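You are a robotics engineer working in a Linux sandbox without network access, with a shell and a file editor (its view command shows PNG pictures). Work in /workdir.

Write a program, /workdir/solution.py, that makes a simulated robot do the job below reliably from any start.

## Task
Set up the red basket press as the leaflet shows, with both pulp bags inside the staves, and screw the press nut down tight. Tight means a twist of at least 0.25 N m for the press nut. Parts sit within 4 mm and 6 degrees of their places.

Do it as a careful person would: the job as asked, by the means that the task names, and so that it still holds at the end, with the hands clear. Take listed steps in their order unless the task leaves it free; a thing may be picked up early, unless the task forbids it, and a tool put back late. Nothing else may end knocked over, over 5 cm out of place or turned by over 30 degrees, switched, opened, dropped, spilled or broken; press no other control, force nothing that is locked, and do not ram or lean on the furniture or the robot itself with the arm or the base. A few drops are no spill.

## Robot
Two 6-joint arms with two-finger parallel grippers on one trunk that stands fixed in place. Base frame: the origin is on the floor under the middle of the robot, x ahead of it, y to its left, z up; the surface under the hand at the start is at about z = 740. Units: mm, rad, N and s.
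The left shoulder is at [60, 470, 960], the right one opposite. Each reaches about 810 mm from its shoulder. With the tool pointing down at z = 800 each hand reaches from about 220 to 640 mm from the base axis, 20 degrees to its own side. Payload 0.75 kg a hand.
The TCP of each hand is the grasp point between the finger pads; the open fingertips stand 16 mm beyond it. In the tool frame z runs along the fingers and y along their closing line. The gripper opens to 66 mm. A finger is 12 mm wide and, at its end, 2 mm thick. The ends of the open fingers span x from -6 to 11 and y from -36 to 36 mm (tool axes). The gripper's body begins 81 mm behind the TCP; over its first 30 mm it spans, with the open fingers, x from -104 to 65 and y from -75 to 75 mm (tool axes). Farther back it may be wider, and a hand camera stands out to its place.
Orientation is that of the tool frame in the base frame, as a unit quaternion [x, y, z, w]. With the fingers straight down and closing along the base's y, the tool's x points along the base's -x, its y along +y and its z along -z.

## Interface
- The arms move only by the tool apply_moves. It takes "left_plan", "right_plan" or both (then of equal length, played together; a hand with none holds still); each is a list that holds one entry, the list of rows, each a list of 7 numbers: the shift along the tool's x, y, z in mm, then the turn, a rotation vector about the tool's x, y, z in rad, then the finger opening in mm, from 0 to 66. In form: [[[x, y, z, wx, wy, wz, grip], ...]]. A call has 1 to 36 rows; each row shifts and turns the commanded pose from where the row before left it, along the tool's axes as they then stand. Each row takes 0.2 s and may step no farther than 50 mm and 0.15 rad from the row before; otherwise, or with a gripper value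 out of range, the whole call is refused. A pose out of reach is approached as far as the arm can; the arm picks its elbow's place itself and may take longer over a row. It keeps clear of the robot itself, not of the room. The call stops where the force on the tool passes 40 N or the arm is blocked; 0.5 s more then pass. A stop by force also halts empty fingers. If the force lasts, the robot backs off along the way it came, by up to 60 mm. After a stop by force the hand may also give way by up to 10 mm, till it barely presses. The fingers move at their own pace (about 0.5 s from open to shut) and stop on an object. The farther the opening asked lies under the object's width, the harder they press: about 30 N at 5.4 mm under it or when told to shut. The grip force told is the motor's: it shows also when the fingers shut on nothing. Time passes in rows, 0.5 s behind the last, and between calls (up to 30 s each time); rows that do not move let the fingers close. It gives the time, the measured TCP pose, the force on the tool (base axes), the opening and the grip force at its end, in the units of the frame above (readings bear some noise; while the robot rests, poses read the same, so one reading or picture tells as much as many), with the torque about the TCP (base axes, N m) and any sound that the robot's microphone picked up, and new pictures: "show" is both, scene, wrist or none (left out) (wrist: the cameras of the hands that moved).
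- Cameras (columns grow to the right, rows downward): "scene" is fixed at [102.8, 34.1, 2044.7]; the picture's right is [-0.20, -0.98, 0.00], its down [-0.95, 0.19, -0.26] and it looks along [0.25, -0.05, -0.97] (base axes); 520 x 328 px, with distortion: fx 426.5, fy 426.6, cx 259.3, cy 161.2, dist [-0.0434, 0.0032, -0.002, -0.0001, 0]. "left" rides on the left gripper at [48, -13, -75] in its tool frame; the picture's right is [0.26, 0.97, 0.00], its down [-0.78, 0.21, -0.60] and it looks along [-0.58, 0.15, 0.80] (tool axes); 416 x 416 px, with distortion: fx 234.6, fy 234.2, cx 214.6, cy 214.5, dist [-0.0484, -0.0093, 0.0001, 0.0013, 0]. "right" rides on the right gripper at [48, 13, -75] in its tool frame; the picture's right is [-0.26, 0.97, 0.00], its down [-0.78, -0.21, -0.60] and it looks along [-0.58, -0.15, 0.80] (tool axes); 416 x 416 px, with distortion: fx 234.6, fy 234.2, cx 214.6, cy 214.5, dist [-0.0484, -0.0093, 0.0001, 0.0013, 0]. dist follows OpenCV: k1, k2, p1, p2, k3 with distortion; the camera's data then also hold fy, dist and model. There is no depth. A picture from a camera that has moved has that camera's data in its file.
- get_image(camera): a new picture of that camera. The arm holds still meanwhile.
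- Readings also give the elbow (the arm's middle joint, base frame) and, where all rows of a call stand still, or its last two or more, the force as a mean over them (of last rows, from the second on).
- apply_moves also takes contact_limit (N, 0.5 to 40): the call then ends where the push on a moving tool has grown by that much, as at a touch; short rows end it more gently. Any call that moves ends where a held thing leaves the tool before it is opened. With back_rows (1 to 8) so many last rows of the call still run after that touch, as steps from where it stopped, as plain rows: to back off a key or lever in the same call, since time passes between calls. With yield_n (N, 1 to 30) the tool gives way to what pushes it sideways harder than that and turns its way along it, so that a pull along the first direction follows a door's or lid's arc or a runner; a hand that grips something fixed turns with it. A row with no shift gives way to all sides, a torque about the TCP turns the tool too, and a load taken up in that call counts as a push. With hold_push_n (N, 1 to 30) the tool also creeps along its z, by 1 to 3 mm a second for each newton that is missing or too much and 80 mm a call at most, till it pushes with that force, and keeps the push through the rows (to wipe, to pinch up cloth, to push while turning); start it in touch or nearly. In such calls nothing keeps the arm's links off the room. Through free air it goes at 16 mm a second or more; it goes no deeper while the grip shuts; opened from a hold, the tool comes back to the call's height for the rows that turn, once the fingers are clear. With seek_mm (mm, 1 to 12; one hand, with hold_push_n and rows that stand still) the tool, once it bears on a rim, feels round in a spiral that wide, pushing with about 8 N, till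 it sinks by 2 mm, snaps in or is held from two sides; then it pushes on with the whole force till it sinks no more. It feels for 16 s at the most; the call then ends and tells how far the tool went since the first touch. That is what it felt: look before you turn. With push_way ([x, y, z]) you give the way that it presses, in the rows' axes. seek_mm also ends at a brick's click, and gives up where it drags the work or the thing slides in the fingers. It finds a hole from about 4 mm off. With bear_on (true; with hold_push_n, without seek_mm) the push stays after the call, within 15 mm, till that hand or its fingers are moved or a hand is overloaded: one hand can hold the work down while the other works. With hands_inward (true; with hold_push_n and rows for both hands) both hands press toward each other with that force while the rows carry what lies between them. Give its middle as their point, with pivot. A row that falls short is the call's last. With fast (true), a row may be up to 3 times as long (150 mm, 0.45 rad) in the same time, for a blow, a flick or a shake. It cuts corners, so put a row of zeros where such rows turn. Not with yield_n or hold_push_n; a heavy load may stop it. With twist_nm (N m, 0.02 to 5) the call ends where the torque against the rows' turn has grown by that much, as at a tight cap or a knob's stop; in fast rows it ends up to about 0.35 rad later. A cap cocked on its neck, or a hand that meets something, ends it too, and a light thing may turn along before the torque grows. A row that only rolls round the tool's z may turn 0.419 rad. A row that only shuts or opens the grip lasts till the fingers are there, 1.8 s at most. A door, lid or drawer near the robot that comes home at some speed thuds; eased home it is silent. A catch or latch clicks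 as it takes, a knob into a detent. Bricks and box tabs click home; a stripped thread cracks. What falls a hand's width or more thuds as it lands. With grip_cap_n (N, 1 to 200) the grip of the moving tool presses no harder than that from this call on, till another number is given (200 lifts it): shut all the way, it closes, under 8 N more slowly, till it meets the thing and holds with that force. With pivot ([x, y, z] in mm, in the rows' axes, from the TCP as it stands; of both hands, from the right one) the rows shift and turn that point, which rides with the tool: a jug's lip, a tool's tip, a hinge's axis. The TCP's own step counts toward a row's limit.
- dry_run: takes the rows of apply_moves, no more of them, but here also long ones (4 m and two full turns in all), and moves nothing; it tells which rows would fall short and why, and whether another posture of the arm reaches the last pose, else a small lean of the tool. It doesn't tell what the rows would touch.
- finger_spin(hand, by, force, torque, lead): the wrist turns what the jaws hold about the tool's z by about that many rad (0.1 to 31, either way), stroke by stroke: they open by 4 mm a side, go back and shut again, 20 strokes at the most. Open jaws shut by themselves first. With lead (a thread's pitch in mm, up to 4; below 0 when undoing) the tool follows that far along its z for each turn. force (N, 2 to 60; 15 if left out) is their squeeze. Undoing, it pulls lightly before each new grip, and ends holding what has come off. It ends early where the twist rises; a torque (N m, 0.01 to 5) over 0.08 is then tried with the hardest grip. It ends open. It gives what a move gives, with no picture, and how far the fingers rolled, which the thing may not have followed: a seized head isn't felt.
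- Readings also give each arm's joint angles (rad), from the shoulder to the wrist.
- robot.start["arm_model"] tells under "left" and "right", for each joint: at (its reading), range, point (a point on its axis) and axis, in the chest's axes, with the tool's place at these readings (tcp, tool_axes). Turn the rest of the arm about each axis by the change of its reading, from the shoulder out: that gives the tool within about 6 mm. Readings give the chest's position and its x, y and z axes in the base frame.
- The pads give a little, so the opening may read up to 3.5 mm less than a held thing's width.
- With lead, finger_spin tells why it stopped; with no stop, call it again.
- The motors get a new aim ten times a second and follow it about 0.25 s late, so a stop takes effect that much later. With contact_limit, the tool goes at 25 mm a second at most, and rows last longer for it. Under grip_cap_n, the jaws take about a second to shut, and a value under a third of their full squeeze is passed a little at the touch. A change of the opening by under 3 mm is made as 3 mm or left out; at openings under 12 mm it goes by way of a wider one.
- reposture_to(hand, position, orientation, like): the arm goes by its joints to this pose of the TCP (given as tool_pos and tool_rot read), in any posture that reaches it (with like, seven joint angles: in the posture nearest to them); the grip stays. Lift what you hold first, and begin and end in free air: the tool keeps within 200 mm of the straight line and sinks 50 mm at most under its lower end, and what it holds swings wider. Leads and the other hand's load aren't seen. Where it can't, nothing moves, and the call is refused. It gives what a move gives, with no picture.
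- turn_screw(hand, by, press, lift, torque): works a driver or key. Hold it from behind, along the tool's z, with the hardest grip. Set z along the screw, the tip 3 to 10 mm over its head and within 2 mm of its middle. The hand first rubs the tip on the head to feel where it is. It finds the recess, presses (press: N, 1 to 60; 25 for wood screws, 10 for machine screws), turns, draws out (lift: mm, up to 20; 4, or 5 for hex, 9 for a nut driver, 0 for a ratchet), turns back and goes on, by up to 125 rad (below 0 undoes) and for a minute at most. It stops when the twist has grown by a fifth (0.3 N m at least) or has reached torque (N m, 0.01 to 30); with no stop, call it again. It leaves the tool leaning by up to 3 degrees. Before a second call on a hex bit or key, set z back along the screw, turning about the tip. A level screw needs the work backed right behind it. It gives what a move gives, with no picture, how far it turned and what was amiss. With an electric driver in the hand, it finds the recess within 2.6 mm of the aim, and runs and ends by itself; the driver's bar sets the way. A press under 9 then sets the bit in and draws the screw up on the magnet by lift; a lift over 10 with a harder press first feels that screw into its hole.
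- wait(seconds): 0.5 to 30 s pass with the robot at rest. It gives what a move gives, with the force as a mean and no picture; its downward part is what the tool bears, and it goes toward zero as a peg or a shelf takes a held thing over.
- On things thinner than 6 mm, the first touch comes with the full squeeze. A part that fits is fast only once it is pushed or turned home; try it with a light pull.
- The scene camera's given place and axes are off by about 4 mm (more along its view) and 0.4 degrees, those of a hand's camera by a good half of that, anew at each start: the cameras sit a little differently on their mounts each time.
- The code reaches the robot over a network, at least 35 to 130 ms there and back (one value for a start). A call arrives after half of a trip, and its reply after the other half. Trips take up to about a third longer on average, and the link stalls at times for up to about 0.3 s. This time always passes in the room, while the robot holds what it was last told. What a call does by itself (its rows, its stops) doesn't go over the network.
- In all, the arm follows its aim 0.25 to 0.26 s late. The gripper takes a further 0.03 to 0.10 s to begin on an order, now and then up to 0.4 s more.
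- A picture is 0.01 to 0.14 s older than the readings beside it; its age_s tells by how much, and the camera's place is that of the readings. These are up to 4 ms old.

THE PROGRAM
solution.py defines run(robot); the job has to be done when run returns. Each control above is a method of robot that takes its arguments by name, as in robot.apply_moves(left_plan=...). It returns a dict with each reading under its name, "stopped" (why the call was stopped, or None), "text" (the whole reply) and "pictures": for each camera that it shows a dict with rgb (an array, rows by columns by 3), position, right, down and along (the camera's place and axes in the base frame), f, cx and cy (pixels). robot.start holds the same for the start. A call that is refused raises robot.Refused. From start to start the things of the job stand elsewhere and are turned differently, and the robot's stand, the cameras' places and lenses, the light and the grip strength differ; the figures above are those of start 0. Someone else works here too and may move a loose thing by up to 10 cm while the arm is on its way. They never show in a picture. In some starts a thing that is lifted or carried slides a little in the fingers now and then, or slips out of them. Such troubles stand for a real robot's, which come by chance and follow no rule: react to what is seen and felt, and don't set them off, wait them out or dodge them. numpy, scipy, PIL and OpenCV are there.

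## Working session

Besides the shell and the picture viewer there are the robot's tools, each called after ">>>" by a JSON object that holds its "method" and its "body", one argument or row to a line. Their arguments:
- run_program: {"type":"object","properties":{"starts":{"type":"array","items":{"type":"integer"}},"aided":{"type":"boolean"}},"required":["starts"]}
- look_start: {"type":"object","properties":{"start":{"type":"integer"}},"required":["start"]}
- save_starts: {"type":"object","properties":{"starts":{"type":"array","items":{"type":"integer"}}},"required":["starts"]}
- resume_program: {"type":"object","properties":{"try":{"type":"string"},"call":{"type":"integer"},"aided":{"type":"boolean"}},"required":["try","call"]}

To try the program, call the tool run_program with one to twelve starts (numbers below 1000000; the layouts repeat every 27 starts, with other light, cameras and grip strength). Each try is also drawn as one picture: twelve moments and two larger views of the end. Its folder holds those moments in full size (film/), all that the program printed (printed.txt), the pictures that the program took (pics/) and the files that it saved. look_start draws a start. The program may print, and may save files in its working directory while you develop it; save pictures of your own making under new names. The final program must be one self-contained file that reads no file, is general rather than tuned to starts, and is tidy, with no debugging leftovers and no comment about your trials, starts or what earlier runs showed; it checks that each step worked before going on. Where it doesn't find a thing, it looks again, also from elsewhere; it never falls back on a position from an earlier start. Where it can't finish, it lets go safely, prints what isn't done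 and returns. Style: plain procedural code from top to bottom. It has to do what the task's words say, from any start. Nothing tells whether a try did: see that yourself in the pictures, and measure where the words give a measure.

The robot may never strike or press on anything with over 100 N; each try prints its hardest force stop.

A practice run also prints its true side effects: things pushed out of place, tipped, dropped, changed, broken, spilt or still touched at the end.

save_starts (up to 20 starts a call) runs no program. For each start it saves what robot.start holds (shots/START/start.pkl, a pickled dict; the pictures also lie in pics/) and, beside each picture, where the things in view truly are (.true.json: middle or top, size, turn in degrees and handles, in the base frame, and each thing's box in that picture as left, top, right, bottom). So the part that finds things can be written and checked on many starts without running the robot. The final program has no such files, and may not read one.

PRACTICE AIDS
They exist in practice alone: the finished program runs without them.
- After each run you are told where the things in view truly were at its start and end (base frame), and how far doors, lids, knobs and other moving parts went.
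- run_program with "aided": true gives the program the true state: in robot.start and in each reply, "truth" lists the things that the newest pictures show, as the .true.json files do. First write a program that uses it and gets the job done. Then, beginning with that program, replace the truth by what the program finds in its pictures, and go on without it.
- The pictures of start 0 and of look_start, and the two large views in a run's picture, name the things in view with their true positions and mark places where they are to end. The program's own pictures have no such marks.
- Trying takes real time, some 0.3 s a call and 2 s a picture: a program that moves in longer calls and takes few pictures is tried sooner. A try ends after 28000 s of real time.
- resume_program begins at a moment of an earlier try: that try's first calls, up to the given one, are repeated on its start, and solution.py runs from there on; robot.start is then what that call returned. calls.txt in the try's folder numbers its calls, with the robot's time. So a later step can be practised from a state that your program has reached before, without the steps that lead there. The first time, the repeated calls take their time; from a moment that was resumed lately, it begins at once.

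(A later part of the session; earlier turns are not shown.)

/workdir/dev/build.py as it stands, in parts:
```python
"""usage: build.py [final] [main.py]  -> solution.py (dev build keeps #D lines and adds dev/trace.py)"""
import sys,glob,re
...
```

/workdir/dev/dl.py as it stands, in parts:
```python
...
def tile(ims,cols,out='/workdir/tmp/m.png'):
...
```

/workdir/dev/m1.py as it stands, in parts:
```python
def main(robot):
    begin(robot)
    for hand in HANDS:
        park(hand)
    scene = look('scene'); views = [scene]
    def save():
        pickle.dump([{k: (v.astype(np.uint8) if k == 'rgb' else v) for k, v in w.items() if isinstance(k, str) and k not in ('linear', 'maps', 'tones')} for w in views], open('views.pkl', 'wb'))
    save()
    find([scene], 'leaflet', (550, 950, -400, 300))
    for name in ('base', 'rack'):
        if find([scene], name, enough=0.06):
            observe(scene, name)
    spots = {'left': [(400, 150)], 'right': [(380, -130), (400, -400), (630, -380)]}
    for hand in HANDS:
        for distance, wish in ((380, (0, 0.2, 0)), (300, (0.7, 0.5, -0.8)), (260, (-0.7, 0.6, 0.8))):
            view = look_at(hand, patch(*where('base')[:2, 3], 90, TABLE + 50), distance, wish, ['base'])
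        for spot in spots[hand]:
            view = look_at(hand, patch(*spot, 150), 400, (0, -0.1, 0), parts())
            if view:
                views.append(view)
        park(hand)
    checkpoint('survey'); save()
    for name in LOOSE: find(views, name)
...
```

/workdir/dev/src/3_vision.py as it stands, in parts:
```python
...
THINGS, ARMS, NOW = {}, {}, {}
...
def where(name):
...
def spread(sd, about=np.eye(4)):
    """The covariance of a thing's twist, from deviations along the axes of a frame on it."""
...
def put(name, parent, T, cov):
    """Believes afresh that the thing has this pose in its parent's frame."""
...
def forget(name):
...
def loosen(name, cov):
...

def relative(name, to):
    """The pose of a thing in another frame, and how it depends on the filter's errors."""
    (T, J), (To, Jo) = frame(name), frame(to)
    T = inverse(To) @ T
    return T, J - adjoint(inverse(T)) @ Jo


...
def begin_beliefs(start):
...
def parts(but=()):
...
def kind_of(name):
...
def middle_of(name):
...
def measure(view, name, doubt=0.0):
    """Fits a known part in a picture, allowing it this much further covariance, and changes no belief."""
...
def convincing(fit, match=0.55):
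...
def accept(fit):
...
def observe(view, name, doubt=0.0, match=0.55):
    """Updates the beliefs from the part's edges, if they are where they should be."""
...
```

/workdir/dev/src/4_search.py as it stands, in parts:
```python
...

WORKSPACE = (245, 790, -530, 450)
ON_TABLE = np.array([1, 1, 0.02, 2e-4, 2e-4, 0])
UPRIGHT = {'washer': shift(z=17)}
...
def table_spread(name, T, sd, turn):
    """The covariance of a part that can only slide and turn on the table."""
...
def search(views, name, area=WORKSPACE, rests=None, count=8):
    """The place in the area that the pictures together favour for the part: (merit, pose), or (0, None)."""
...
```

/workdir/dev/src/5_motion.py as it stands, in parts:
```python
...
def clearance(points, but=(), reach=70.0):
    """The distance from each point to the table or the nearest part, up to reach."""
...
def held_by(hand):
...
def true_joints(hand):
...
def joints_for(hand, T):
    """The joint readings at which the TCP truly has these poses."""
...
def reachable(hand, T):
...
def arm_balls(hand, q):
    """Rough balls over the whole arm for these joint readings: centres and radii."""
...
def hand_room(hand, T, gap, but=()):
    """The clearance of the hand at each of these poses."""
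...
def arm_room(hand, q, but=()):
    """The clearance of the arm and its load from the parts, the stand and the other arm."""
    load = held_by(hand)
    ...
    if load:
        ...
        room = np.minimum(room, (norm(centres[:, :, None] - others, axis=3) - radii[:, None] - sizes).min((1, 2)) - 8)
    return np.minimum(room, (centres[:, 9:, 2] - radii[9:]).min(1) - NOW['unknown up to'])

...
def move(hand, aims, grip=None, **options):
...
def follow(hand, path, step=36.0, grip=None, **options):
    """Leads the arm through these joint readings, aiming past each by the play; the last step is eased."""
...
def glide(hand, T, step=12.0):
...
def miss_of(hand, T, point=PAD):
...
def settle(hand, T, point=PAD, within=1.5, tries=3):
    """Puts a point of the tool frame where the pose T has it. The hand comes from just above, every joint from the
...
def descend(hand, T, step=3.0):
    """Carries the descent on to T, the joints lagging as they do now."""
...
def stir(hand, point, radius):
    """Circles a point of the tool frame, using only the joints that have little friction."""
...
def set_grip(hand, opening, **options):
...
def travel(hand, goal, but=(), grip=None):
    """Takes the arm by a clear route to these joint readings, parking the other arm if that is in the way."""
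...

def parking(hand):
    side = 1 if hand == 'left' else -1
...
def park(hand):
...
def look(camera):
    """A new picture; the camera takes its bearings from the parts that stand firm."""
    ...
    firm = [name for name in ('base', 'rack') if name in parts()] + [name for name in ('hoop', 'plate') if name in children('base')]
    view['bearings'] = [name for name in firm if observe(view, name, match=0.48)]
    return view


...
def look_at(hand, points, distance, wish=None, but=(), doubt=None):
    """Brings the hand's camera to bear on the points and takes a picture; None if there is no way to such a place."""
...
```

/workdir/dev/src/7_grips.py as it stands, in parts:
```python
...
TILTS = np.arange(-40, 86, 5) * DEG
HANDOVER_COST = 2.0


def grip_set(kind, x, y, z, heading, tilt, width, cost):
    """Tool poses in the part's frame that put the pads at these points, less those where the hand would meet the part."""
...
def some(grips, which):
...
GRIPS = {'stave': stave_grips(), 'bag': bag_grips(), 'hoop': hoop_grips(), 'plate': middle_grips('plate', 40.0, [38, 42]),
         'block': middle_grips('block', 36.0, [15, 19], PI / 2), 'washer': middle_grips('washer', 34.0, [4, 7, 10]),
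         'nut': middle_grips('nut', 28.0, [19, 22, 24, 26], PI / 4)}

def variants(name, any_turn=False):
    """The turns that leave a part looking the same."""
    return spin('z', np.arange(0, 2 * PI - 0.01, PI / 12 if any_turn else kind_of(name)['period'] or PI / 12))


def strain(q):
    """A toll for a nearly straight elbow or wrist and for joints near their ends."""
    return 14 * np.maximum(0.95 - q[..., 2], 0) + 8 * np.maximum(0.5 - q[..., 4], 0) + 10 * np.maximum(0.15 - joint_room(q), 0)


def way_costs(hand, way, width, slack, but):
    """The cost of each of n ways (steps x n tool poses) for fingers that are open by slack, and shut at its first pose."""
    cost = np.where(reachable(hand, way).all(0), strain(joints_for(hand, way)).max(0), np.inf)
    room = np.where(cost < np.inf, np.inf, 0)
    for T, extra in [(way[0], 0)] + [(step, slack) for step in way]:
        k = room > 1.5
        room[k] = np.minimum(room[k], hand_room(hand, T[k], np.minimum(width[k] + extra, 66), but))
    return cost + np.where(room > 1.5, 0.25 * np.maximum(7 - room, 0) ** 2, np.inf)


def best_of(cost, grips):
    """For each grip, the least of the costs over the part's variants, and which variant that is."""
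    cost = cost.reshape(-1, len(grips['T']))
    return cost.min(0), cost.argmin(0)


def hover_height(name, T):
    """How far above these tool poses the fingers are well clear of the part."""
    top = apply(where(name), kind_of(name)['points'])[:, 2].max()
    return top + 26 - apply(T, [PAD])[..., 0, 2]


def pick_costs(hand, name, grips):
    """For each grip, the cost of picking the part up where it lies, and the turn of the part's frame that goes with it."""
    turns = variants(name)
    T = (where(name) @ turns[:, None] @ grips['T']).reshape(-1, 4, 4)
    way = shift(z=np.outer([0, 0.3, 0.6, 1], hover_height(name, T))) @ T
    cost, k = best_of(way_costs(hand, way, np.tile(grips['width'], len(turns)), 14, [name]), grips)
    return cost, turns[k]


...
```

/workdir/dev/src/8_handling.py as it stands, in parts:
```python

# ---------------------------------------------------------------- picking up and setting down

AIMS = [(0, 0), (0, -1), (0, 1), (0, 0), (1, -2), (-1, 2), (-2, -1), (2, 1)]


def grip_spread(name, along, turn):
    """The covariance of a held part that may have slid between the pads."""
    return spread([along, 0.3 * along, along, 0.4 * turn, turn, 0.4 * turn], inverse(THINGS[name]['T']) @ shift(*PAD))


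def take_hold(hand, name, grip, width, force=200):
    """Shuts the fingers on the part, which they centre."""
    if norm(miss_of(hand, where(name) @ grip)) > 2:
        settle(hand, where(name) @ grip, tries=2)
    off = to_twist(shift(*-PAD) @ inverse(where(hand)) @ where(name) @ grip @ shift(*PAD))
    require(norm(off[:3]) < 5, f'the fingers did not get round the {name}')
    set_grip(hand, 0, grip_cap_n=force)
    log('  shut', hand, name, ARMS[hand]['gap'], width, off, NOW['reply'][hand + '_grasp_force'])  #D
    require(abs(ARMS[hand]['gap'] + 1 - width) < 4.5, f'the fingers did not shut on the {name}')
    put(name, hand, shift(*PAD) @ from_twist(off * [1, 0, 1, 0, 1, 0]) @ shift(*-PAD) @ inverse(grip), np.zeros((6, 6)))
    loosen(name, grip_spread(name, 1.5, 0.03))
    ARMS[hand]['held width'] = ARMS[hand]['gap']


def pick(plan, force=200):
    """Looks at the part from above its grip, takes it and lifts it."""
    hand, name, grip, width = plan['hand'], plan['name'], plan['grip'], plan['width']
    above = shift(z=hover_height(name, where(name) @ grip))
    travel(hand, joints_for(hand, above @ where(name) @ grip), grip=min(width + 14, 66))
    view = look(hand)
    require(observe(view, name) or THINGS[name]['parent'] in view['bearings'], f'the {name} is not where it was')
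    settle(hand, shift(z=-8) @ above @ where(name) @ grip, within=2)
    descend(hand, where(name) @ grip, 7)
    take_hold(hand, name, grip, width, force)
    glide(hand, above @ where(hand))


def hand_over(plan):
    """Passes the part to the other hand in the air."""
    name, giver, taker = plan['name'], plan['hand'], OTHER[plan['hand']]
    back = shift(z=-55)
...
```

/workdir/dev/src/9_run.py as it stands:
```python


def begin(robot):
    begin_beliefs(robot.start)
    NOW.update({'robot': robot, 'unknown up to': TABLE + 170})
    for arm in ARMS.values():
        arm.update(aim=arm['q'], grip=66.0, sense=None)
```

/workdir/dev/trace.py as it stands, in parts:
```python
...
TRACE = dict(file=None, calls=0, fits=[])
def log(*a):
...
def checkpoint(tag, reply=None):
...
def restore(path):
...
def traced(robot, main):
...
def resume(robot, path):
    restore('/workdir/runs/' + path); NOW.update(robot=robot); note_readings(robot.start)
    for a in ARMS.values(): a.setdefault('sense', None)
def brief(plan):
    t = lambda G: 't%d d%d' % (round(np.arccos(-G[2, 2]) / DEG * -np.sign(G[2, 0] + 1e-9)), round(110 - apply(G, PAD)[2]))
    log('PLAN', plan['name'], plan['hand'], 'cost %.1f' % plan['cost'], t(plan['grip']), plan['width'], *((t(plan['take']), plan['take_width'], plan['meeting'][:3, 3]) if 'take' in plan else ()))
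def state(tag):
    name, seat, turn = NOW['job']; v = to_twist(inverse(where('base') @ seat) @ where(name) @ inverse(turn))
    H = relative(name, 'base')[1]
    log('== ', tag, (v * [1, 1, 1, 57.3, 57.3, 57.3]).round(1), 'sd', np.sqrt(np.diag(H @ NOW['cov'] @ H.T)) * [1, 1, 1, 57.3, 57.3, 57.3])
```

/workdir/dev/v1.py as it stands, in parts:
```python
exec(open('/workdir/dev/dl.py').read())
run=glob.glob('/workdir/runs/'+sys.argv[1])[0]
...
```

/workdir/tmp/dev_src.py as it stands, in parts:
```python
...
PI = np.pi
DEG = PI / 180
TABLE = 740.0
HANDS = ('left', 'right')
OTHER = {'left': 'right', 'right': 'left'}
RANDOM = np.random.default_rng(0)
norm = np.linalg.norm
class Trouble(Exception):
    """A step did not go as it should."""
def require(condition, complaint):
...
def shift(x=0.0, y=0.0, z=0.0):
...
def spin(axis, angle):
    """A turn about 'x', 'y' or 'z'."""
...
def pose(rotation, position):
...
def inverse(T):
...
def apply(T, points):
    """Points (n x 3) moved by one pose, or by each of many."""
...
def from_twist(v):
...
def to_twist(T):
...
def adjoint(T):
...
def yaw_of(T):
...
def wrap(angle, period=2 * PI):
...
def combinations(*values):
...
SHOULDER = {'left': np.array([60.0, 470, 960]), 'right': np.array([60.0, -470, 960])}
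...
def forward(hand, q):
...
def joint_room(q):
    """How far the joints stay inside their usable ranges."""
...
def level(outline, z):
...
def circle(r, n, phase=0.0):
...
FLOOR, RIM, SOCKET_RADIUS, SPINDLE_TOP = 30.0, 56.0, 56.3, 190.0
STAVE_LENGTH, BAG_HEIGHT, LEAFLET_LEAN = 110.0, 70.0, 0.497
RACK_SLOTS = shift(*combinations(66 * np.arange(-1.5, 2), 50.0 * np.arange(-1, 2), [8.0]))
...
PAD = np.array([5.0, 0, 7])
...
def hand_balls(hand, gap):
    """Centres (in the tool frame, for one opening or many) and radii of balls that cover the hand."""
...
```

```bash
cd /workdir; cp -r dev/src tmp/src_before_run; python - <<'E'
import re
p='dev/src/7_grips.py'; s=open(p).read()
head=s[:s.index("def variants(")]
head=head.replace("HANDOVER_COST = 2.0\n","HANDOVER_COST, DETOUR_COST = 2.0, 7.0\nNO_PLAN = dict(cost=np.inf)\n")
head=head.rstrip('\n')+'''
GIVING_GRIPS = some(dict(GRIPS['stave'], cost=0.3 * GRIPS['stave']['cost']), apply(GRIPS['stave']['T'], [PAD])[:, 0, 2] < STAVE_LENGTH - 40)


'''
body='''def variants(name, any_turn=False):
    """The turns that leave a part looking the same."""
    return spin('z', np.arange(0, 2 * PI - 0.01, PI / 12 if any_turn else kind_of(name)['period'] or PI / 12))


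def strain(q):
    """A toll for a nearly straight elbow or wrist and for joints near their ends."""
    return 14 * np.maximum(0.95 - q[..., 2], 0) + 8 * np.maximum(0.5 - q[..., 4], 0) + 10 * np.maximum(0.15 - joint_room(q), 0)


def way_costs(hand, way, width, slack, but, least=1.5):
    """The cost of each of n ways (steps x n tool poses) for fingers that are open by slack, and shut at its first pose."""
    cost = np.where(reachable(hand, way).all(0), strain(joints_for(hand, way)).max(0), np.inf)
    room = np.where(cost < np.inf, np.inf, least)
    for T, extra in [(way[0], 0)] + [(step, slack) for step in way]:
        k = room > least
        room[k] = np.minimum(room[k], hand_room(hand, T[k], np.minimum(width[k] + extra, 66), but))
    return cost + np.where(room > least, 0.25 * np.maximum(7 - room, 0) ** 2, np.inf)


def best_of(cost, turns):
    """For each grip, the least of its costs over the part's turns, and that turn."""
    cost = cost.reshape(len(turns), -1)
    return cost.min(0), turns[cost.argmin(0)]


def cheapest(plans):
    return min([NO_PLAN, *plans], key=lambda plan: plan['cost'])


def hover_height(name, at, T):
    """How far above these tool poses the fingers are well clear of a part that lies at that pose."""
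    return apply(at, kind_of(name)['points'])[:, 2].max() + 26 - apply(T, [PAD])[..., 0, 2]


def holder(name):
    return THINGS[name]['parent'] if THINGS[name]['parent'] in HANDS and name in parts() else None


def grips_for(hand, name, grips, at=None):
    """Those of the grips in which this hand can pick the part up, each with the turn of the part's frame that it is
    meant for; of a part that is held, the grip that it is held in."""
    if at is None and holder(name):
        held = dict(T=inverse(THINGS[name]['T']), width=ARMS[holder(name)]['held width'], cost=0.0, start=np.eye(4))
        return some({key: np.array([value]) for key, value in held.items()}, np.array([holder(name) == hand]))
    at, turns = where(name) if at is None else at, variants(name)
    T = (at @ turns[:, None] @ grips['T']).reshape(-1, 4, 4)
    way = shift(z=np.outer([0, 0.3, 0.6, 1], hover_height(name, at, T))) @ T
    cost, start = best_of(way_costs(hand, way, np.tile(grips['width'], len(turns)), 14, [name]), turns)
    return some(dict(grips, cost=grips['cost'] + cost, start=start), cost < np.inf)


def place_costs(hand, name, grips, goal, way, least=1.5):
    """For each grip, the cost of setting the part down by way of poses in the goal's frame, and the part's turn there."""
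    turns = variants(name, name == 'nut')
    T = goal @ way[:, None] @ (turns[:, None] @ grips['T']).reshape(-1, 4, 4)
    return best_of(way_costs(hand, T, np.tile(grips['width'], len(turns)), 6, [name], least), turns)


def direct_plan(name, goal, way, at=None):
    """The cheapest way for one hand to take the part to the goal."""
    plans = []
    for hand in HANDS:
        grips = grips_for(hand, name, GRIPS[name.split()[0]], at)
        if len(grips['T']):
            cost, turn = place_costs(hand, name, grips, goal, way, -1 if at is None and holder(name) else 1.5)
            grips.update(cost=grips['cost'] + cost, turn=turn)
            plans.append(dict(some(grips, grips['cost'].argmin()), name=name, hand=hand))
    return cheapest(plans)


def hands_apart(giver, give, taker, take, gap):
    """The clearance between two hands at these poses, and as either of them backs off."""
    (a, ra), (b, rb) = hand_balls(giver, gap), hand_balls(taker, gap)
    a, b = apply(give, a), apply(take, b)
    backs = np.r_[np.outer([0, 20, 45], take[:3, 2]), -np.outer([20, 45], give[:3, 2])]
    return min((cdist(a + back, b) - ra[:, None] - rb).min() for back in backs)


def meeting_pose(name, giver, give, take):
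    """A pose in the air at which one hand can pass the part to the other."""
    x, y, z, yaw, lean, roll = RANDOM.uniform([300, -80, 900, -PI, -0.8, -0.5], [470, 120, 1000, PI, 0.8, 0.5], (4000, 6)).T
    poses = shift(x, y, z) @ spin('z', yaw) @ spin('x', lean) @ spin('y', roll)
    cost, joints = 1.5 * (np.abs(lean) + np.abs(roll)) + (z - 900) / 100, {}
    for hand, grip in ((giver, give), (OTHER[giver], take)):
        way = poses @ grip @ shift(z=np.array([[0.0], [-55]]))
        joints[hand] = q = joints_for(hand, way)
        cost = cost + np.where(reachable(hand, way).all(0), strain(q).max(0) + 0.4 * np.abs(q[0, :, 3:]).sum(1), np.inf)
    for k in np.argsort(cost)[:20]:
        (a, ra), (b, rb) = arm_balls(giver, joints[giver][0, k]), arm_balls(OTHER[giver], joints[OTHER[giver]][1, k])
        apart = (norm(a[:, None] - b, axis=2) - ra[:, None] - rb).min()
        if cost[k] < np.inf and apart > 12 and min(arm_room(h, joints[h][:, k], [OTHER[h], name]).min() for h in HANDS) > 25:
            return poses[k]
    return None


def handover_plan(name, goal, way, giver):
    """The cheapest way for one hand to take a stave by its middle and the other to take it on to the goal."""
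    gives, takes, turns = grips_for(giver, name, GIVING_GRIPS), GRIPS['stave'], variants(name)
    if not len(gives['T']):
        return NO_PLAN
    there = place_costs(OTHER[giver], name, takes, goal, way)[0] + takes['cost']
    i, k, t = combinations(range(len(gives['T'])), np.flatnonzero(there < np.inf), range(len(turns)))
    give, take = inverse(turns)[t] @ gives['T'][i], takes['T'][k]
    facing = (give[:, :3, 2] * take[:, :3, 2]).sum(1)
    cost = HANDOVER_COST + gives['cost'][i] + there[k] + 6 * np.maximum(facing, 0) ** 2
    pairs = [j for j in np.argsort(cost) if facing[j] < 0.5][:500]
    rooms = [hands_apart(giver, give[j], OTHER[giver], take[j], 30) for j in pairs]
    for total, j in sorted((cost[j] + 0.3 * max(18 - room, 0), j) for j, room in zip(pairs, rooms) if room > 7)[:60:5]:
        meeting = meeting_pose(name, giver, give[j], take[j])
        if meeting is not None:
            return dict(some(gives, i[j]), cost=total, name=name, hand=giver, meeting=meeting,
                        take=dict(some(takes, k[j]), start=turns[t[j]]))
    return NO_PLAN


def free_spots(name):
    """Poses on the table round the front of the base at which the part would have room, the roomiest first."""
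    x, y, yaw = RANDOM.uniform([280, -280, -PI], [where('base')[0, 3], 300, PI], (150, 3)).T
    middles = np.c_[x, y + where('base')[1, 3], np.full(len(x), TABLE + 15)]
    room = clearance(middles, [name, 'table'], 120) - norm(kind_of(name)['points'][:, :2] - kind_of(name)['middle'][:2], axis=1).max()
    spots = shift(*middles.T) @ spin('z', yaw) @ shift(*-kind_of(name)['middle'][:2], -15)
    return [spots[k] for k in np.argsort(-np.minimum(room, 55), kind='stable') if room[k] > 20]


def detour_plan(name, goal, way):
    """The cheapest way to a spot on the table from which the part can be taken on to the goal in a new grip."""
    best = NO_PLAN
    for count, spot in enumerate(free_spots(name)[:40]):
        plan = direct_plan(name, spot, shift(z=[0, 15, 35]))
        if plan['cost'] + DETOUR_COST < best['cost']:
            onward = direct_plan(name, goal, way, spot)['cost'] if goal is not None else 0
            best = cheapest([best, dict(plan, spot=spot, cost=plan['cost'] + onward + DETOUR_COST)])
        if best['cost'] < DETOUR_COST + 2 + count:
            break
    return best


def best_plan(names, goal, way):
    """Which of the parts to take to the goal, and how; the earlier ones are preferred."""
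    plans = []
    for count, name in enumerate(names):
        plans.append(direct_plan(name, goal, way))
        if name in STAVES and plans[-1]['cost'] > HANDOVER_COST + 1.5:
            plans += [handover_plan(name, goal, way, giver) for giver in HANDS]
        if name in STAVES and cheapest(plans)['cost'] < 6 + 2 * count:
            break
    if cheapest(plans)['cost'] > DETOUR_COST + (14 if names[0] in STAVES else 5):
        plans += [detour_plan(name, goal, way) for name in names[:2]]
    require(cheapest(plans) is not NO_PLAN, f'no hand can bring the {names[0]} to its place')
    return cheapest(plans)
'''
open(p,'w').write(head+body)

open('dev/src/8_handling.py','w').write('''

# ---------------------------------------------------------------- picking up and setting down

AIMS = [(0, 0), (0, -1), (0, 1), (0, 0), (1, -2), (-1, 2), (-2, -1), (2, 1)]


def grip_spread(name, along, turn):
    """The covariance of a held part that may have slid between the pads."""
    return spread([along, 0.3 * along, along, 0.4 * turn, turn, 0.4 * turn], inverse(THINGS[name]['T']) @ shift(*PAD))


def observe_held(view, name):
    """Observes a held part, which may have kept still in the fingers or slid."""
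    kept, slid = (measure(view, name, grip_spread(name, *sd)) for sd in ((0.8, 0.025), (4, 0.15)))
    fit = slid if convincing(slid) and (not convincing(kept) or slid['match'] > kept['match'] + 0.03) else kept
    if convincing(fit):
        accept(fit)
    return convincing(fit)


def take_hold(hand, name, grip):
    """Shuts the fingers on the part, which they centre."""
    if norm(miss_of(hand, where(name) @ grip['T'])) > 2:
        settle(hand, where(name) @ grip['T'], tries=2)
    off = to_twist(shift(*-PAD) @ inverse(where(hand)) @ where(name) @ grip['T'] @ shift(*PAD))
    require(norm(off[:3]) < 6, f'the fingers did not get round the {name}')
    set_grip(hand, 0, grip_cap_n=15 if name in BAGS else 200)
    log('  shut', hand, name, ARMS[hand]['gap'], grip['width'], off, NOW['reply'][hand + '_grasp_force'])  #D
    require(abs(ARMS[hand]['gap'] + 1.5 - grip['width']) < 4.5, f'the fingers did not shut on the {name}')
    put(name, hand, shift(*PAD) @ from_twist(off * [1, 0, 1, 0, 1, 0]) @ shift(*-PAD) @ inverse(grip['T']), np.zeros((6, 6)))
    loosen(name, grip_spread(name, 1.5, 0.03))
    ARMS[hand]['held width'] = ARMS[hand]['gap']


def pick(plan):
    """Looks at the part from above its grip, takes it and lifts it."""
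    hand, name = plan['hand'], plan['name']
    relabel(name, plan['start'])
    above = shift(z=hover_height(name, where(name), where(name) @ plan['T']))
    travel(hand, joints_for(hand, above @ where(name) @ plan['T']), grip=min(plan['width'] + 14, 66))
    view = look(hand)
    require(observe(view, name) or THINGS[name]['parent'] == 'rack' and 'rack' in view['bearings'], f'the {name} is not where it was')
    settle(hand, shift(z=-8) @ above @ where(name) @ plan['T'], within=2)
    descend(hand, where(name) @ plan['T'], 7)
    take_hold(hand, name, plan)
    glide(hand, above @ where(hand))
    if name not in STAVES:
        observe_held(look(hand), name)


def hand_over(plan):
    """Passes the part to the other hand in the air."""
    name, giver, taker, take = plan['name'], plan['hand'], OTHER[plan['hand']], plan['take']
    back = shift(z=-55)
    relabel(name, take['start'])
    carry(name, plan['meeting'])
    travel(taker, joints_for(taker, where(name) @ take['T'] @ back), grip=take['width'] + 22)
    require(observe_held(look(taker), name), f'the {name} is not in the hand as it was')
    glide(taker, where(name) @ take['T'])
    take_hold(taker, name, take)
    set_grip(giver, ARMS[giver]['held width'] + 22)
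    glide(giver, where(giver) @ back)


def tool_pose_for(name, T):
    """Where the hand has to be for the part that it holds to be at T."""
    return T @ inverse(THINGS[name]['T'])


def carry(name, T):
    travel(holder(name), joints_for(holder(name), tool_pose_for(name, T)))


def poise(name, T, within, tries):
    """Settles a held part so that its foot is where the pose T has it."""
    settle(holder(name), tool_pose_for(name, T), THINGS[name]['T'][:3, 3], within, tries)


def let_go(name, parent, T, cov):
    """Opens the fingers a little and lifts them clear of a part that should then have the pose T."""
    hand = holder(name)
    put(name, parent, T, cov)
    set_grip(hand, ARMS[hand]['held width'] + 8)
    glide(hand, shift(z=max(hover_height(name, where(name), where(hand)) + 5, 25)) @ where(hand))
    require(observe(look(hand), name) or inspect(name), f'the {name} is not where it was let go')


def set_down(plan):
    """Stands a held part on the table."""
    name, T = plan['name'], plan['spot'] @ plan['turn']
    carry(name, shift(z=35) @ T)
    require(observe_held(look(holder(name)), name), f'the {name} is not in the hand as it was')
    poise(name, shift(z=8) @ T, 2, 2)
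    descend(holder(name), tool_pose_for(name, shift(z=-2) @ T))
    let_go(name, 'table', T, table_spread(name, T, 4, 0.06))


# ---------------------------------------------------------------- setting a part into the press

# For each kind: how far above its seat it meets what it goes into or onto, how deep it is felt in, how far above
# the seat it is let go, and poses on its way there, the last one first.
SEATING = {'bag': (26, 8, 3, shift([0, 0, 15], 0, [3, 32, 48])), 'stave': (26, 8, 7, shift([0, 0, 0, 16], 0, [8, 22, 36, 48])),
           'hoop': (19, 5, 19, shift(z=[16, 25, 50, 85])), 'plate': (90, 8, 4, shift(z=[6, 40, 70, 105])),
           'block': (40, 8, 4, shift(z=[4, 25, 55])), 'washer': (16, 6, 6, shift(z=[6, 30])),
           'nut': (10, 0, 0, np.r_[spin('z', np.array([0, -PI / 4, -PI / 2])), shift(z=[25])])}
SEATING = {kind: dict(zip(('mouth', 'depth', 'drop', 'way'), entry)) for kind, entry in SEATING.items()}


def off_seat(name, seat):
    """How far a part's foot is beside and above a seat on the base, and by what angle it leans."""
    T = inverse(where('base') @ seat) @ where(name)
    return norm(T[:2, 3]), T[2, 3], np.arccos(min(T[2, 2], 1))


def doubt_of(name):
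    """The covariance of a part's foot beside the base."""
    H = where(name)[:3, :3] @ relative(name, 'base')[1][:3]
    return H @ NOW['cov'] @ H.T


def sight(name, enough):
    """Looks at a held part over the base, with the other hand's camera too, till its place is known well enough."""
    hand = holder(name)
    seen = observe_held(look(hand), name)
    for _ in range(2):
        state('sighted')  #D
        if seen and np.sqrt(np.trace(doubt_of(name)[:2, :2])) < enough:
            break
        view = look_at(OTHER[hand], apply(where(name), kind_of(name)['marks']), 150, but=[name], doubt=doubt_of(name))
        seen = view is not None and (observe(view, name) if seen else observe_held(view, name)) or seen
    require(seen, f'the {name} is not in the hand as it was')


def feel_in(name, seat, turn, mouth, depth):
    """Lowers a held part this deep into or onto something whose mouth lies so far above the seat. It touches lightly
    and stirs; if it does not go in, it is lifted, looked at and aimed a little differently."""
    hand = holder(name)

    def height():
        return off_seat(name, seat)[1] - mouth

    poise(name, where('base') @ seat @ shift(z=mouth + 10) @ turn, 2.5, 1)
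    for x, y in AIMS:
        poise(name, where('base') @ seat @ shift(z=mouth + 6) @ turn, 2, 2)
        sight(name, 0.75)
        poise(name, where('base') @ seat @ shift(x, y, mouth + 3) @ turn, 0.55, 4)
        state('poised')  #D
        for push in range(4):
            start = height()
            descend(hand, shift(z=-3.5 if push else -5 - start) @ where(hand))
            state('pushed')  #D
            if height() > -4.5 and push < 2:
                stir(hand, THINGS[name]['T'][:3, 3], 3 + push)
                state('stirred')  #D
            if height() < -depth:
                return
            if push and start - height() < 1.2:
                break
        glide(hand, shift(z=12 - height()) @ where(hand))
    raise Trouble(f'the {name} would not go in')


def set_in(name, seat, turn):
    """Takes a part that is held over its seat down into it, and checks that it sits there."""
    hand, fit = holder(name), SEATING[name.split()[0]]
    glide(hand, tool_pose_for(name, where('base') @ seat @ shift(z=fit['mouth'] + 15) @ turn))
    feel_in(name, seat, turn, fit['mouth'], fit['depth'])
    rest = off_seat(name, seat)[1] - fit['drop']
    if rest > 15:
        glide(hand, tool_pose_for(name, where('base') @ seat @ shift(z=fit['drop']) @ turn), 6)
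    elif rest > 2:
        descend(hand, shift(z=-rest) @ where(hand))
    state('down')  #D
    play = 0.4 if name in STAVES else 1.5
    let_go(name, 'base', seat @ turn, spread([play, play, 4, 0.025, 0.025, 0.04]))
    state('seated')  #D
    beside, above, lean = off_seat(name, seat)
    require(beside < 3.5 and above < 3 and lean < 5 * DEG, f'the {name} does not sit in its place')


# ---------------------------------------------------------------- the nut

NUT_SEAT = 180.0
# Across two opposite balls, the hand a little behind them, so that they wedge between the fingers as it turns.
WRENCH_GRIPS = grip_set('nut', 0, 0, 13.7, 18 * DEG, TILTS[8:-5], 58.0, 2 * np.abs(TILTS[8:-5] - 0.3))
WRENCH_GRIPS['T'] = WRENCH_GRIPS['T'] @ shift(z=4)


def start_nut(seat, turn):
    """Presses the held nut on the spindle's end and turns it onto the thread."""
    hand = holder('nut')
    poise('nut', where('base') @ seat @ shift(z=20) @ turn, 2.5, 1)
    poise('nut', where('base') @ seat @ shift(z=16) @ turn, 2, 2)
    sight('nut', 0.4)
    poise('nut', where('base') @ seat @ shift(z=13) @ turn, 0.55, 4)
    state('poised')  #D
    for _ in range(2):
        descend(hand, shift(z=-4.5) @ where(hand))
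    stir(hand, THINGS['nut']['T'][:3, 3], 2)
    state('stirred')  #D
    turns = spin('z', -np.linspace(0, PI / 2, 10)[1:]) @ turn
    follow(hand, joints_for(hand, tool_pose_for('nut', where('base') @ seat @ shift(z=7.5) @ turns)), 15)
    state('turned')  #D
    ARMS[hand]['held width'] += 10
    let_go('nut', 'base', seat @ shift(z=10) @ turns[-1], spread([1, 1, 2, 0.04, 0.04, 0.08]))
    state('seated')  #D
    beside, above, lean = off_seat('nut', seat)
    require(beside < 2.5 and above < 12.5 and lean < 5 * DEG, 'the nut does not sit on the spindle')


def nut_height():
    return THINGS['nut']['T'][2, 3]


def turning_plan(grips, turns, sweep):
    """The hand, the grip and the turn of the nut's frame with which it is best turned through these angles."""
    plans = []
    way = spin('z', np.array(sweep) * DEG) @ shift(z=nut_height() - 2 + 17 * (np.arange(len(sweep)) % 2))
    T = where('base') @ way[:, None] @ (turns[:, None] @ grips['T']).reshape(-1, 4, 4)
    for hand in HANDS:
        cost = way_costs(hand, T, np.tile(grips['width'], len(turns)), 38, ['nut'], 0)
        cost, turn = best_of(cost + 6 * np.maximum(1.3 - joints_for(hand, T)[..., 2].min(0), 0), turns)
        k = (cost + grips['cost']).argmin()
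        plans.append(dict(cost=cost[k] + grips['cost'][k], hand=hand, grip=grips['T'][k], yaw=yaw_of(turn[k])))
    log('TURNING', [(p['hand'], round(p['cost'], 1), round(np.arccos(-p['grip'][2, 2]) / DEG), round(p['yaw'] / DEG)) for p in plans])  #D
    require(cheapest(plans) is not NO_PLAN, 'no hand can turn the nut')
    return [cheapest(plans)[key] for key in ('hand', 'grip', 'yaw')]


def watch_nut(hand, turn):
    """Looks at the nut, which can only have turned on its thread, by about so much."""
    put('nut', 'base', shift(z=nut_height()) @ spin('z', yaw_of(THINGS['nut']['T'])), spread([0.4, 0.4, 1.5, 0.01, 0.01, turn]))
    seen = observe(look(hand), 'nut')
    log('NUT', seen, to_twist(THINGS['nut']['T']) * [1, 1, 1, 57.3, 57.3, 57.3])  #D
    return seen


def screw_down():
    """Turns the nut by quarter turns, from grip to grip, till it bears on the washer and the twist rises."""
    hand, grip, first = turning_plan(GRIPS['nut'], variants('nut', True), [10, 15, -15, -45, -70, -95])

    def joints(yaw, up=0):
        return joints_for(hand, where('base') @ shift(z=nut_height() + up) @ spin('z', yaw) @ grip)

    def start():
        return first + 15 * DEG - (first + 15 * DEG - yaw_of(THINGS['nut']['T'])) % (PI / 2)

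    park(OTHER[hand])
    travel(hand, joints(start(), 25), grip=66)
    heights, stopped = [], None
    for stroke in range(50):
        if stroke % 2 == 0 or stopped or nut_height() < NUT_SEAT + 2:
            require(watch_nut(hand, 0.4 if stopped else 0.1) or inspect('nut'), 'the nut is not on the spindle')
            heights.append(nut_height())
            if nut_height() < NUT_SEAT + 1.2 and (stopped or len(heights) > 3 and heights[-4] - heights[-1] < 0.3):
                return
            require(len(heights) < 5 or heights[-5] - heights[-1] > 0.4, 'the nut does not go down its thread')
        yaw = start()
        settle(hand, forward(hand, joints(yaw) + true_joints(hand) - ARMS[hand]['q']), within=2, tries=2)
        set_grip(hand, 0)
        follow(hand, joints(np.linspace(yaw, first - PI / 2, 7)[1:], -1.5), 30, twist_nm=0.35)
        stopped, reached = NOW['reply']['stopped'], yaw_of(inverse(where('base')) @ where(hand) @ inverse(grip))
        log('STROKE', stroke, round(wrap(reached - yaw) / DEG), NOW['reply'][hand + '_torque'], ARMS[hand]['gap'], stopped)  #D
        THINGS['nut']['T'] = shift(z=nut_height() + 0.28 * wrap(reached - yaw)) @ spin('z', reached)
        set_grip(hand, 66)
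        follow(hand, joints(np.linspace(yaw + wrap(reached - yaw), start(), 6), np.array([6, 12, 12, 12, 10, 8])))
    raise Trouble('the nut does not come to bear')


def tighten():
    """Wrenches at the nut by its balls till it gives no more."""
    hand, grip, yaw = turning_plan(WRENCH_GRIPS, THINGS['nut']['T'] @ variants('nut'), [0, 0, -21, -21])
    for _ in range(6):
        relabel('nut', spin('z', np.round(wrap(yaw - yaw_of(THINGS['nut']['T'])) / (PI / 2)) * PI / 2))
        withdraw(hand)
        travel(hand, joints_for(hand, shift(z=24) @ where('nut') @ grip), grip=66)
        require(watch_nut(hand, 0.05), 'the nut is not on the spindle')
        before = yaw_of(THINGS['nut']['T'])
        settle(hand, shift(z=16) @ where('nut') @ grip, within=1)
        descend(hand, where('nut') @ grip, 5)
        set_grip(hand, 0)
        held = ARMS[hand]['gap'] > 52
        turns = where('base') @ spin('z', -np.linspace(0, 21, 12)[1:] * DEG) @ inverse(where('base'))
        move(hand, joints_for(hand, turns @ where(hand)), twist_nm=0.6)
        log('WRENCH', held, ARMS[hand]['gap'], NOW['reply'][hand + '_torque'], NOW['reply']['stopped'])  #D
        set_grip(hand, 66)
        watch_nut(hand, 0.15)
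        if held and abs(wrap(yaw_of(THINGS['nut']['T']) - before)) < 1.5 * DEG:
            NOW['wrenched'] = NOW.get('wrenched', 0) + 1
            if NOW['wrenched'] == 2:
                return
    raise Trouble('the nut does not get tight')
''')

p='dev/src/3_vision.py'; s=open(p).read()
s=s.replace('''def relative(name, to):''','''def relabel(name, turn):
    """Takes another frame for a part, in which it looks the same."""
    at, A = THINGS[name]['at'], adjoint(inverse(turn))
    THINGS[name]['T'] = THINGS[name]['T'] @ turn
    NOW['cov'][at, :] = A @ NOW['cov'][at, :]
    NOW['cov'][:, at] = NOW['cov'][:, at] @ A.T


def relative(name, to):''')
open(p,'w').write(s)

p='dev/src/5_motion.py'; s=open(p).read()
s=s.replace('''match=0.48)]
    return view
''','''match=0.48)]
    return dict(view, camera=where('camera ' + camera))
''')
s=s.replace('''def parking(hand):''','''def withdraw(hand):
    """Draws a hand that is close to something straight up or, if that is freer, back along its fingers."""
    distances, choices = np.arange(0, 131, 10.0), []
    for way in [shift(z=distances) @ where(hand)] + [where(hand) @ shift(z=-distances)] * (held_by(hand) is None):
        way = way[np.cumprod(reachable(hand, way) | (distances == 0)) > 0]
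        room = arm_room(hand, joints_for(hand, way))
        last = np.argmax(room > 15) if room.max() > 15 else len(way) - 1
        choices.append((np.maximum(15 - room[:last + 1], 0).sum() + 100 * (room[last] < 15), last, way[last]))
    _, last, T = min(choices, key=lambda choice: choice[0])
    if last:
        glide(hand, T)


def parking(hand):''')
open(p,'w').write(s)

p='dev/src/4_search.py'; s=open(p).read()
s=s.replace("WORKSPACE = (245, 790, -530, 450)","WORKSPACE = (245, 790, -570, 450)")
open(p,'w').write(s)

open('dev/src/6_survey.py','w').write('''

# ---------------------------------------------------------------- the survey

STAVES = [f'stave {k}' for k in range(12)]
BAGS = ['bag 0', 'bag 1']
LOOSE = ['hoop', 'plate', *BAGS, 'nut', 'washer', 'block']


def patch(x, y, radius, z=TABLE + 20):
    return level(np.r_[circle(radius, 8), [[0, 0]]] + [x, y], z)


def by_nearness(point):
    return sorted(HANDS, key=lambda hand: norm(point[:2] - SHOULDER[hand][:2]))


def find(views, name, area=WORKSPACE, rests=None, enough=0.15):
    """Searches the pictures for a part and, if it is there, believes it."""
    merit, T = search(views, name, area, rests)
    log('  find', name, round(merit, 2), T if T is None else (T[:3, 3].round(), round(yaw_of(T) / DEG)))  #D
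    if merit < enough:
        return False
    fresh = name not in THINGS
    put(name, 'table', T, table_spread(name, T, 12, 0.06))
    if name == 'rack' and fresh:
        for stave, slot in zip(STAVES, RACK_SLOTS):
            put(stave, 'rack', slot, spread([0.3, 0.3, 0.1, 0.003, 0.003, 0.01]))
    if name == 'washer':
        put('stand', 'table', T @ inverse(UPRIGHT[name]), table_spread('stand', T, 3, 0))
    return True


def inspect(name, doubt=0.0):
    """Looks at a part from close by, with one hand's camera and then with the other's, till it is seen where it should be."""
    points = apply(where(name), kind_of(name)['points'][::len(kind_of(name)['points']) // 20])
    for hand in by_nearness(middle_of(name)):
        view = look_at(hand, points, 190, but=[name])
        if view and observe(view, name, doubt):
            return True
    return False


def close_views(area):
    """Pictures from the hands' cameras that together cover the area."""
    xs, ys = [np.linspace(a, b, 2 * int(np.ceil((b - a) / 280)) + 1)[1::2] for a, b in (area[:2], area[2:])]
    for y, x in zip(*combinations(ys, xs)):
        view = look_at(by_nearness(np.array([x, y]))[0], patch(x, y, 130), 350, (0, -0.1, 0), parts())
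        if view:
            yield view, (x - 150, x + 150, y - 150, y + 150)


def locate(name, areas=(WORKSPACE,)):
    """Looks for a part, in one area after the other, from above and from the hands."""
    for area in areas:
        for hand in HANDS:
            park(hand)
        scene = look('scene')
        for view, part in close_views(area):
            if find([view, scene], name, part) or find([view], name, part, enough=0.2):
                return
    raise Trouble(f'the {name} was not found')


def survey():
    """Finds the parts and calibrates both arms on the base."""
    for hand in HANDS:
        park(hand)
    scene = look('scene')
    for name, area in (('leaflet', (550, 950, -400, 300)), ('base', WORKSPACE), ('rack', WORKSPACE)):
        if find([scene], name, area, enough=0.1):
            observe(scene, name)
        else:
            locate(name, [area])
    for hand in HANDS:
        views = [look_at(hand, patch(*where('base')[:2, 3], 90, TABLE + 50), distance, wish, ['base'])
                 for distance, wish in ((380, (0, 0.2, 0)), (300, (0.7, 0.5, -0.8)), (260, (-0.7, 0.6, 0.8)))]
        require(any(view and 'base' in view['bearings'] for view in views), f'the {hand} camera does not see the base')
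        park(hand)
    views = [look_at(hand, patch(x, y, 150), 400, (0, -0.1, 0), parts())
             for hand, x, y in (('right', 380, -130), ('right', 400, -400), ('right', 630, -380), ('left', 400, 150))]
    for hand in HANDS:
        park(hand)
    views = [view for view in [look('scene'), *views] if view]
    for name in [name for name in LOOSE if not find(views, name)]:
        locate(name)
    NOW['unknown up to'] = 0
''')

open('dev/src/9_run.py','w').write('''

# ---------------------------------------------------------------- the job

SOCKETS = spin('z', np.arange(12) * PI / 6) @ shift(SOCKET_RADIUS, 0, FLOOR)


def socket_order():
    """An order in which the hand has room at every socket, found by taking the full ring apart in thought."""
    def cost(k):
        return min((place_costs(hand, f'stave in {k}', GRIPS['stave'], where('base') @ SOCKETS[k], SEATING['stave']['way'])[0]
                    + GRIPS['stave']['cost']).min() + HANDOVER_COST * far for far, hand in enumerate(by_nearness(middle_of('rack'))))
    for k in range(12):
        put(f'stave in {k}', 'base', SOCKETS[k], np.zeros((6, 6)))
    costs, order = {k: cost(k) for k in range(12)}, []
    while costs:
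        k = min(costs, key=costs.get)
        log('  socket', k, costs[k])  #D
        del costs[k]
        forget(f'stave in {k}')
        order.insert(0, k)
        costs.update({j: cost(j) for j in ((k - 1) % 12, (k + 1) % 12) if j in costs})
    return order


def candidates(names):
    """The parts to choose from: one in hand, else one astray, else the rack's staves from its outer side on."""
    names = [name for name in names if name not in NOW['seated']]
    side = SHOULDER[by_nearness(middle_of('rack'))[0]][1]
    return ([name for name in names if holder(name)] or [name for name in names if THINGS[name]['parent'] != 'rack']
            or sorted(names, key=lambda name: abs(where(name)[1, 3] - side) + 0.1 * where(name)[0, 3]))


def advance(names, seat):
    """Does the next thing that brings one of these parts to the seat. Tells whether it now sits there."""
    way = SEATING[names[0].split()[0]]['way']
    plan = best_plan(candidates(names), where('base') @ seat, way)
    name = NOW['at work on'] = plan['name']
    brief(plan)  #D
    if not holder(name):
        pick(plan)
    elif 'take' in plan:
        hand_over(plan)
    elif 'spot' in plan:
        set_down(plan)
    else:
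        before = THINGS[name]['T']
        NOW.update(job=(name, seat, plan['turn']))  #D
        carry(name, where('base') @ seat @ way[-1] @ plan['turn'])
        require(observe_held(look(holder(name)), name), f'the {name} is not in the hand as it was')
        if norm(to_twist(inverse(before) @ THINGS[name]['T'])[3:]) < 0.07:
            start_nut(seat, plan['turn']) if name == 'nut' else set_in(name, seat, plan['turn'])
            NOW['seated'].append(name)
            return True
    return False


def recover():
    """Frees the hands after a mishap and finds out where the part at work is now."""
    name = NOW['at work on']
    last = middle_of(name)
    for hand in HANDS:
        if holder(name) == hand:
            set_grip(hand, 0)
            if ARMS[hand]['gap'] < ARMS[hand]['held width'] - 5:
                forget(name)
        if holder(name) != hand and ARMS[hand]['grip'] == 0:
            set_grip(hand, ARMS[hand]['gap'] + 14)
    for hand in sorted(HANDS, key=lambda hand: hand == holder(name)):
        withdraw(hand)
    if holder(name):
        return
    if name in parts() and inspect(name, spread([3, 3, 3, 0.05, 0.05, 0.1])):
        return
    forget(name)
    NOW['unknown up to'] = TABLE + 75
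    locate(name, [(last[0] - 130, last[0] + 130, last[1] - 130, last[1] + 130), WORKSPACE])
    NOW['unknown up to'] = 0


def persist(step, *arguments):
    """Repeats a step till it tells that it is done, recovering from mishaps."""
    mishaps = 0
    for _ in range(20):
        try:
            if step(*arguments) is not False:
                return
        except (Trouble, NOW['robot'].Refused) as trouble:
            mishaps += 1
            mishap(trouble)  #D
            require(mishaps < 5, str(trouble))
            recover()
    raise Trouble('it took too many attempts')


def steps():
    """The steps of the leaflet: what each is called, and what does it."""
    for side, yaw in (('far', 0), ('near', PI)):
        yield f'the {side} pulp bag', advance, BAGS, spin('z', yaw) @ shift(z=FLOOR)
    for count, k in enumerate(socket_order()):
        yield f'stave {count + 1} of 12', advance, STAVES, SOCKETS[k]
    for name, z in (('hoop', 121), ('plate', 100), ('block', 150), ('washer', 174), ('nut', NUT_SEAT)):
        yield f'the {name}', advance, [name], shift(z=z)
    yield 'screwing the nut down', screw_down
    yield 'tightening the nut', tighten


def begin(robot):
    begin_beliefs(robot.start)
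    NOW.update({'robot': robot, 'unknown up to': TABLE + 170, 'seated': [], 'at work on': 'base'})
    for arm in ARMS.values():
        arm.update(aim=arm['q'], grip=66.0, sense=None)
''')
s=open('dev/trace.py').read()
s=s[:s.index('def brief(')]+'''def brief(plan):
    t = lambda g: 't%d z%d w%d' % (round(np.arccos(-g['T'][2, 2]) / DEG * -np.sign(g['T'][2, 0] + 1e-9)), round(apply(g['T'], PAD)[2]), g['width'])
    log('PLAN', '#%d' % TRACE['calls'], plan['name'], plan['hand'], 'held' if holder(plan['name']) else 'pick', 'cost %.1f' % plan['cost'], t(plan), *(('-> hand-over', t(plan['take'])) if 'take' in plan else ()), *(('-> spot', plan['spot'][:2, 3].round()) if 'spot' in plan else ()))
def mishap(trouble):
    log('MISHAP', '#%d' % TRACE['calls'], trouble); checkpoint('mishap'); TRACE.setdefault('mishaps', []).append('#%d %s' % (TRACE['calls'], str(trouble)[:70]))
'''+s[s.index('def state('):]
open('dev/trace.py','w').write(s)
open('dev/m6.py','w').write('''def main(robot):
    begin(robot); label = 'survey'
    try:
        survey(); checkpoint('survey')
        for label, *step in steps():
            log('STEP', label); persist(*step); NOW['label'] = label; checkpoint('step')
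        label = 'done'
        for hand in HANDS: withdraw(hand); park(hand)
    except Trouble as trouble: log('GAVE UP', trouble); print('gave up:', str(trouble)[:80])
    print(label, len(TRACE.get('mishaps', [])), 'mishaps')
def run(robot): traced(robot, main)
''')
E
cat > dev/p1.py <<'E'
"""offline planning of the whole job on a survey checkpoint"""
exec(open('/workdir/dev/dl.py').read())
def offline(run):
    restore(glob.glob(run+'/ck/end*.gz')[0]); NOW.update({'unknown up to':0,'seated':[]}); out=[]
    t0=time.time()
    for label,step,*a in steps():
        if not a: 
            try:
                put('nut','base',shift(z=185),np.eye(6))
                h,g,y=turning_plan(GRIPS['nut'], variants('nut', True), [10, 15, -15, -45, -70, -95]) if step is screw_down else turning_plan(WRENCH_GRIPS, variants('nut'), [0, 0, -21, -21])
                out.append('%s%d'%(h[0],np.arccos(-g[2,2])/DEG))
            except Trouble as e: out.append('TURN!')
            continue
        names,seat=a; k=names[0].split()[0]
        if names[0] not in THINGS: out.append(k+'?'); continue
        try: p=best_plan(candidates(names),where('base')@seat,SEATING[k]['way'])
        except Trouble: out.append(k+':NONE'); p=dict(name=candidates(names)[0])
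        else: out.append(('' if k=='stave' else k+':')+p['hand'][0]+('H' if 'take' in p else 'T' if 'spot' in p else '')+'%.0f'%p['cost'])
        put(p['name'],'base',seat,np.eye(6)); NOW['seated'].append(p['name'])
    print(run.split('/')[-1],' '.join(out),'%.0fs'%(time.time()-t0),flush=True)
for r in sys.argv[1:]: offline('/workdir/runs/'+r)
E
export OMP_NUM_THREADS=1 OPENBLAS_NUM_THREADS=1; python dev/build.py dev/m6.py; (python dev/p1.py 030_start{0,2,3,8,11,13} > tmp/a.txt 2>&1 & python dev/p1.py 030_start{14,16,19,24,25,26} > tmp/b.txt 2>&1; wait); cat tmp/a.txt tmp/b.txt
```

```text
1976 lines
030_start0 bag:r4 bag:l7 lH4 l1 l1 l2 lH3 lH3 lH3 lH6 r2 lH4 lH6 lH11 hoop:r1 plate:r0 block:r2 washer:r2 nut:r1 r40 r50 32s
030_start2 bag:l4 bag:l5 l5 lH5 l0 lH4 lH4 l2 l1 l0 l5 l14 lT11 l17 hoop:r3 plate:r2 block:r9 washer:r4 nut:rT11 l50 l59 34s
030_start3 bag:r4 bag:l5 lH3 lH3 l2 l1 l0 l0 l1 lH4 lH3 l1 l0 l4 hoop:r2 plate:r1 block:r2 washer:r3 nut:r3 r50 l59 24s
030_start8 bag:l4 bag:l5 lH3 lH3 l2 l1 l0 l0 l1 lH4 lH4 l1 l0 lH9 hoop:r2 plate:r1 block:r2 washer? nut? r50 l59 25s
030_start11 bag:r3 bag:r7 lH3 l3 lH3 l1 l2 lH3 lH3 l4 lH4 lH4 l2 lH5 hoop:r1 plate:r0 block:r3 washer:r2 nut:r0 r29 r29 37s
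030_start13 bag:NONE bag:rT19 stave:NONE l2 l1 l2 lH5 lH5 lH4 r3 l3 lH4 lH5 l12 hoop:r3 plate:r2 block:rT17 washer:r4 nut:NONE TURN! r59 203s
030_start14 bag:r3 bag:r6 l5 lH3 l2 r1 lH3 lH3 lH3 r0 lH4 lH4 r1 r2 hoop:r1 plate:r0 block:r1 washer:r2 nut? r15 r25 36s
030_start16 bag:r2 bag:rT12 lH7 lH4 l3 lH3 r1 lH3 lH3 lH3 r0 r1 r3 lH8 hoop:r1 plate:r0 block:r1 washer:r2 nut:r0 r29 r29 37s
030_start19 bag:l2 bag:l5 l4 lH4 l1 l1 l0 l0 l0 l0 l0 l0 l0 l1 hoop:r3 plate:l0 block:r12 washer:r4 nut:rT8 l29 l35 28s
030_start24 bag:l6 bag:l5 l5 lH6 l1 l5 lH4 l2 l1 l0 l4 lT11 lT11 lT14 hoop:r3 plate:r2 block:r7 washer:r4 nut:r11 l50 l59 33s
030_start25 bag:l4 bag:NONE lH5 lH3 l1 l4 lH3 l1 l0 l4 l2 l1 l0 l3 hoop:r2 plate:r1 block:r2 washer:r3 nut:r2 r45 l59 31s
030_start26 bag:r2 bag:r10 lH7 l3 r4 lH3 r1 lH8 r5 r1 r4 r4 lH9 lH20 hoop:r1 plate:r0 block:NONE washer:r2 nut:r0 r29 r29 48s
```

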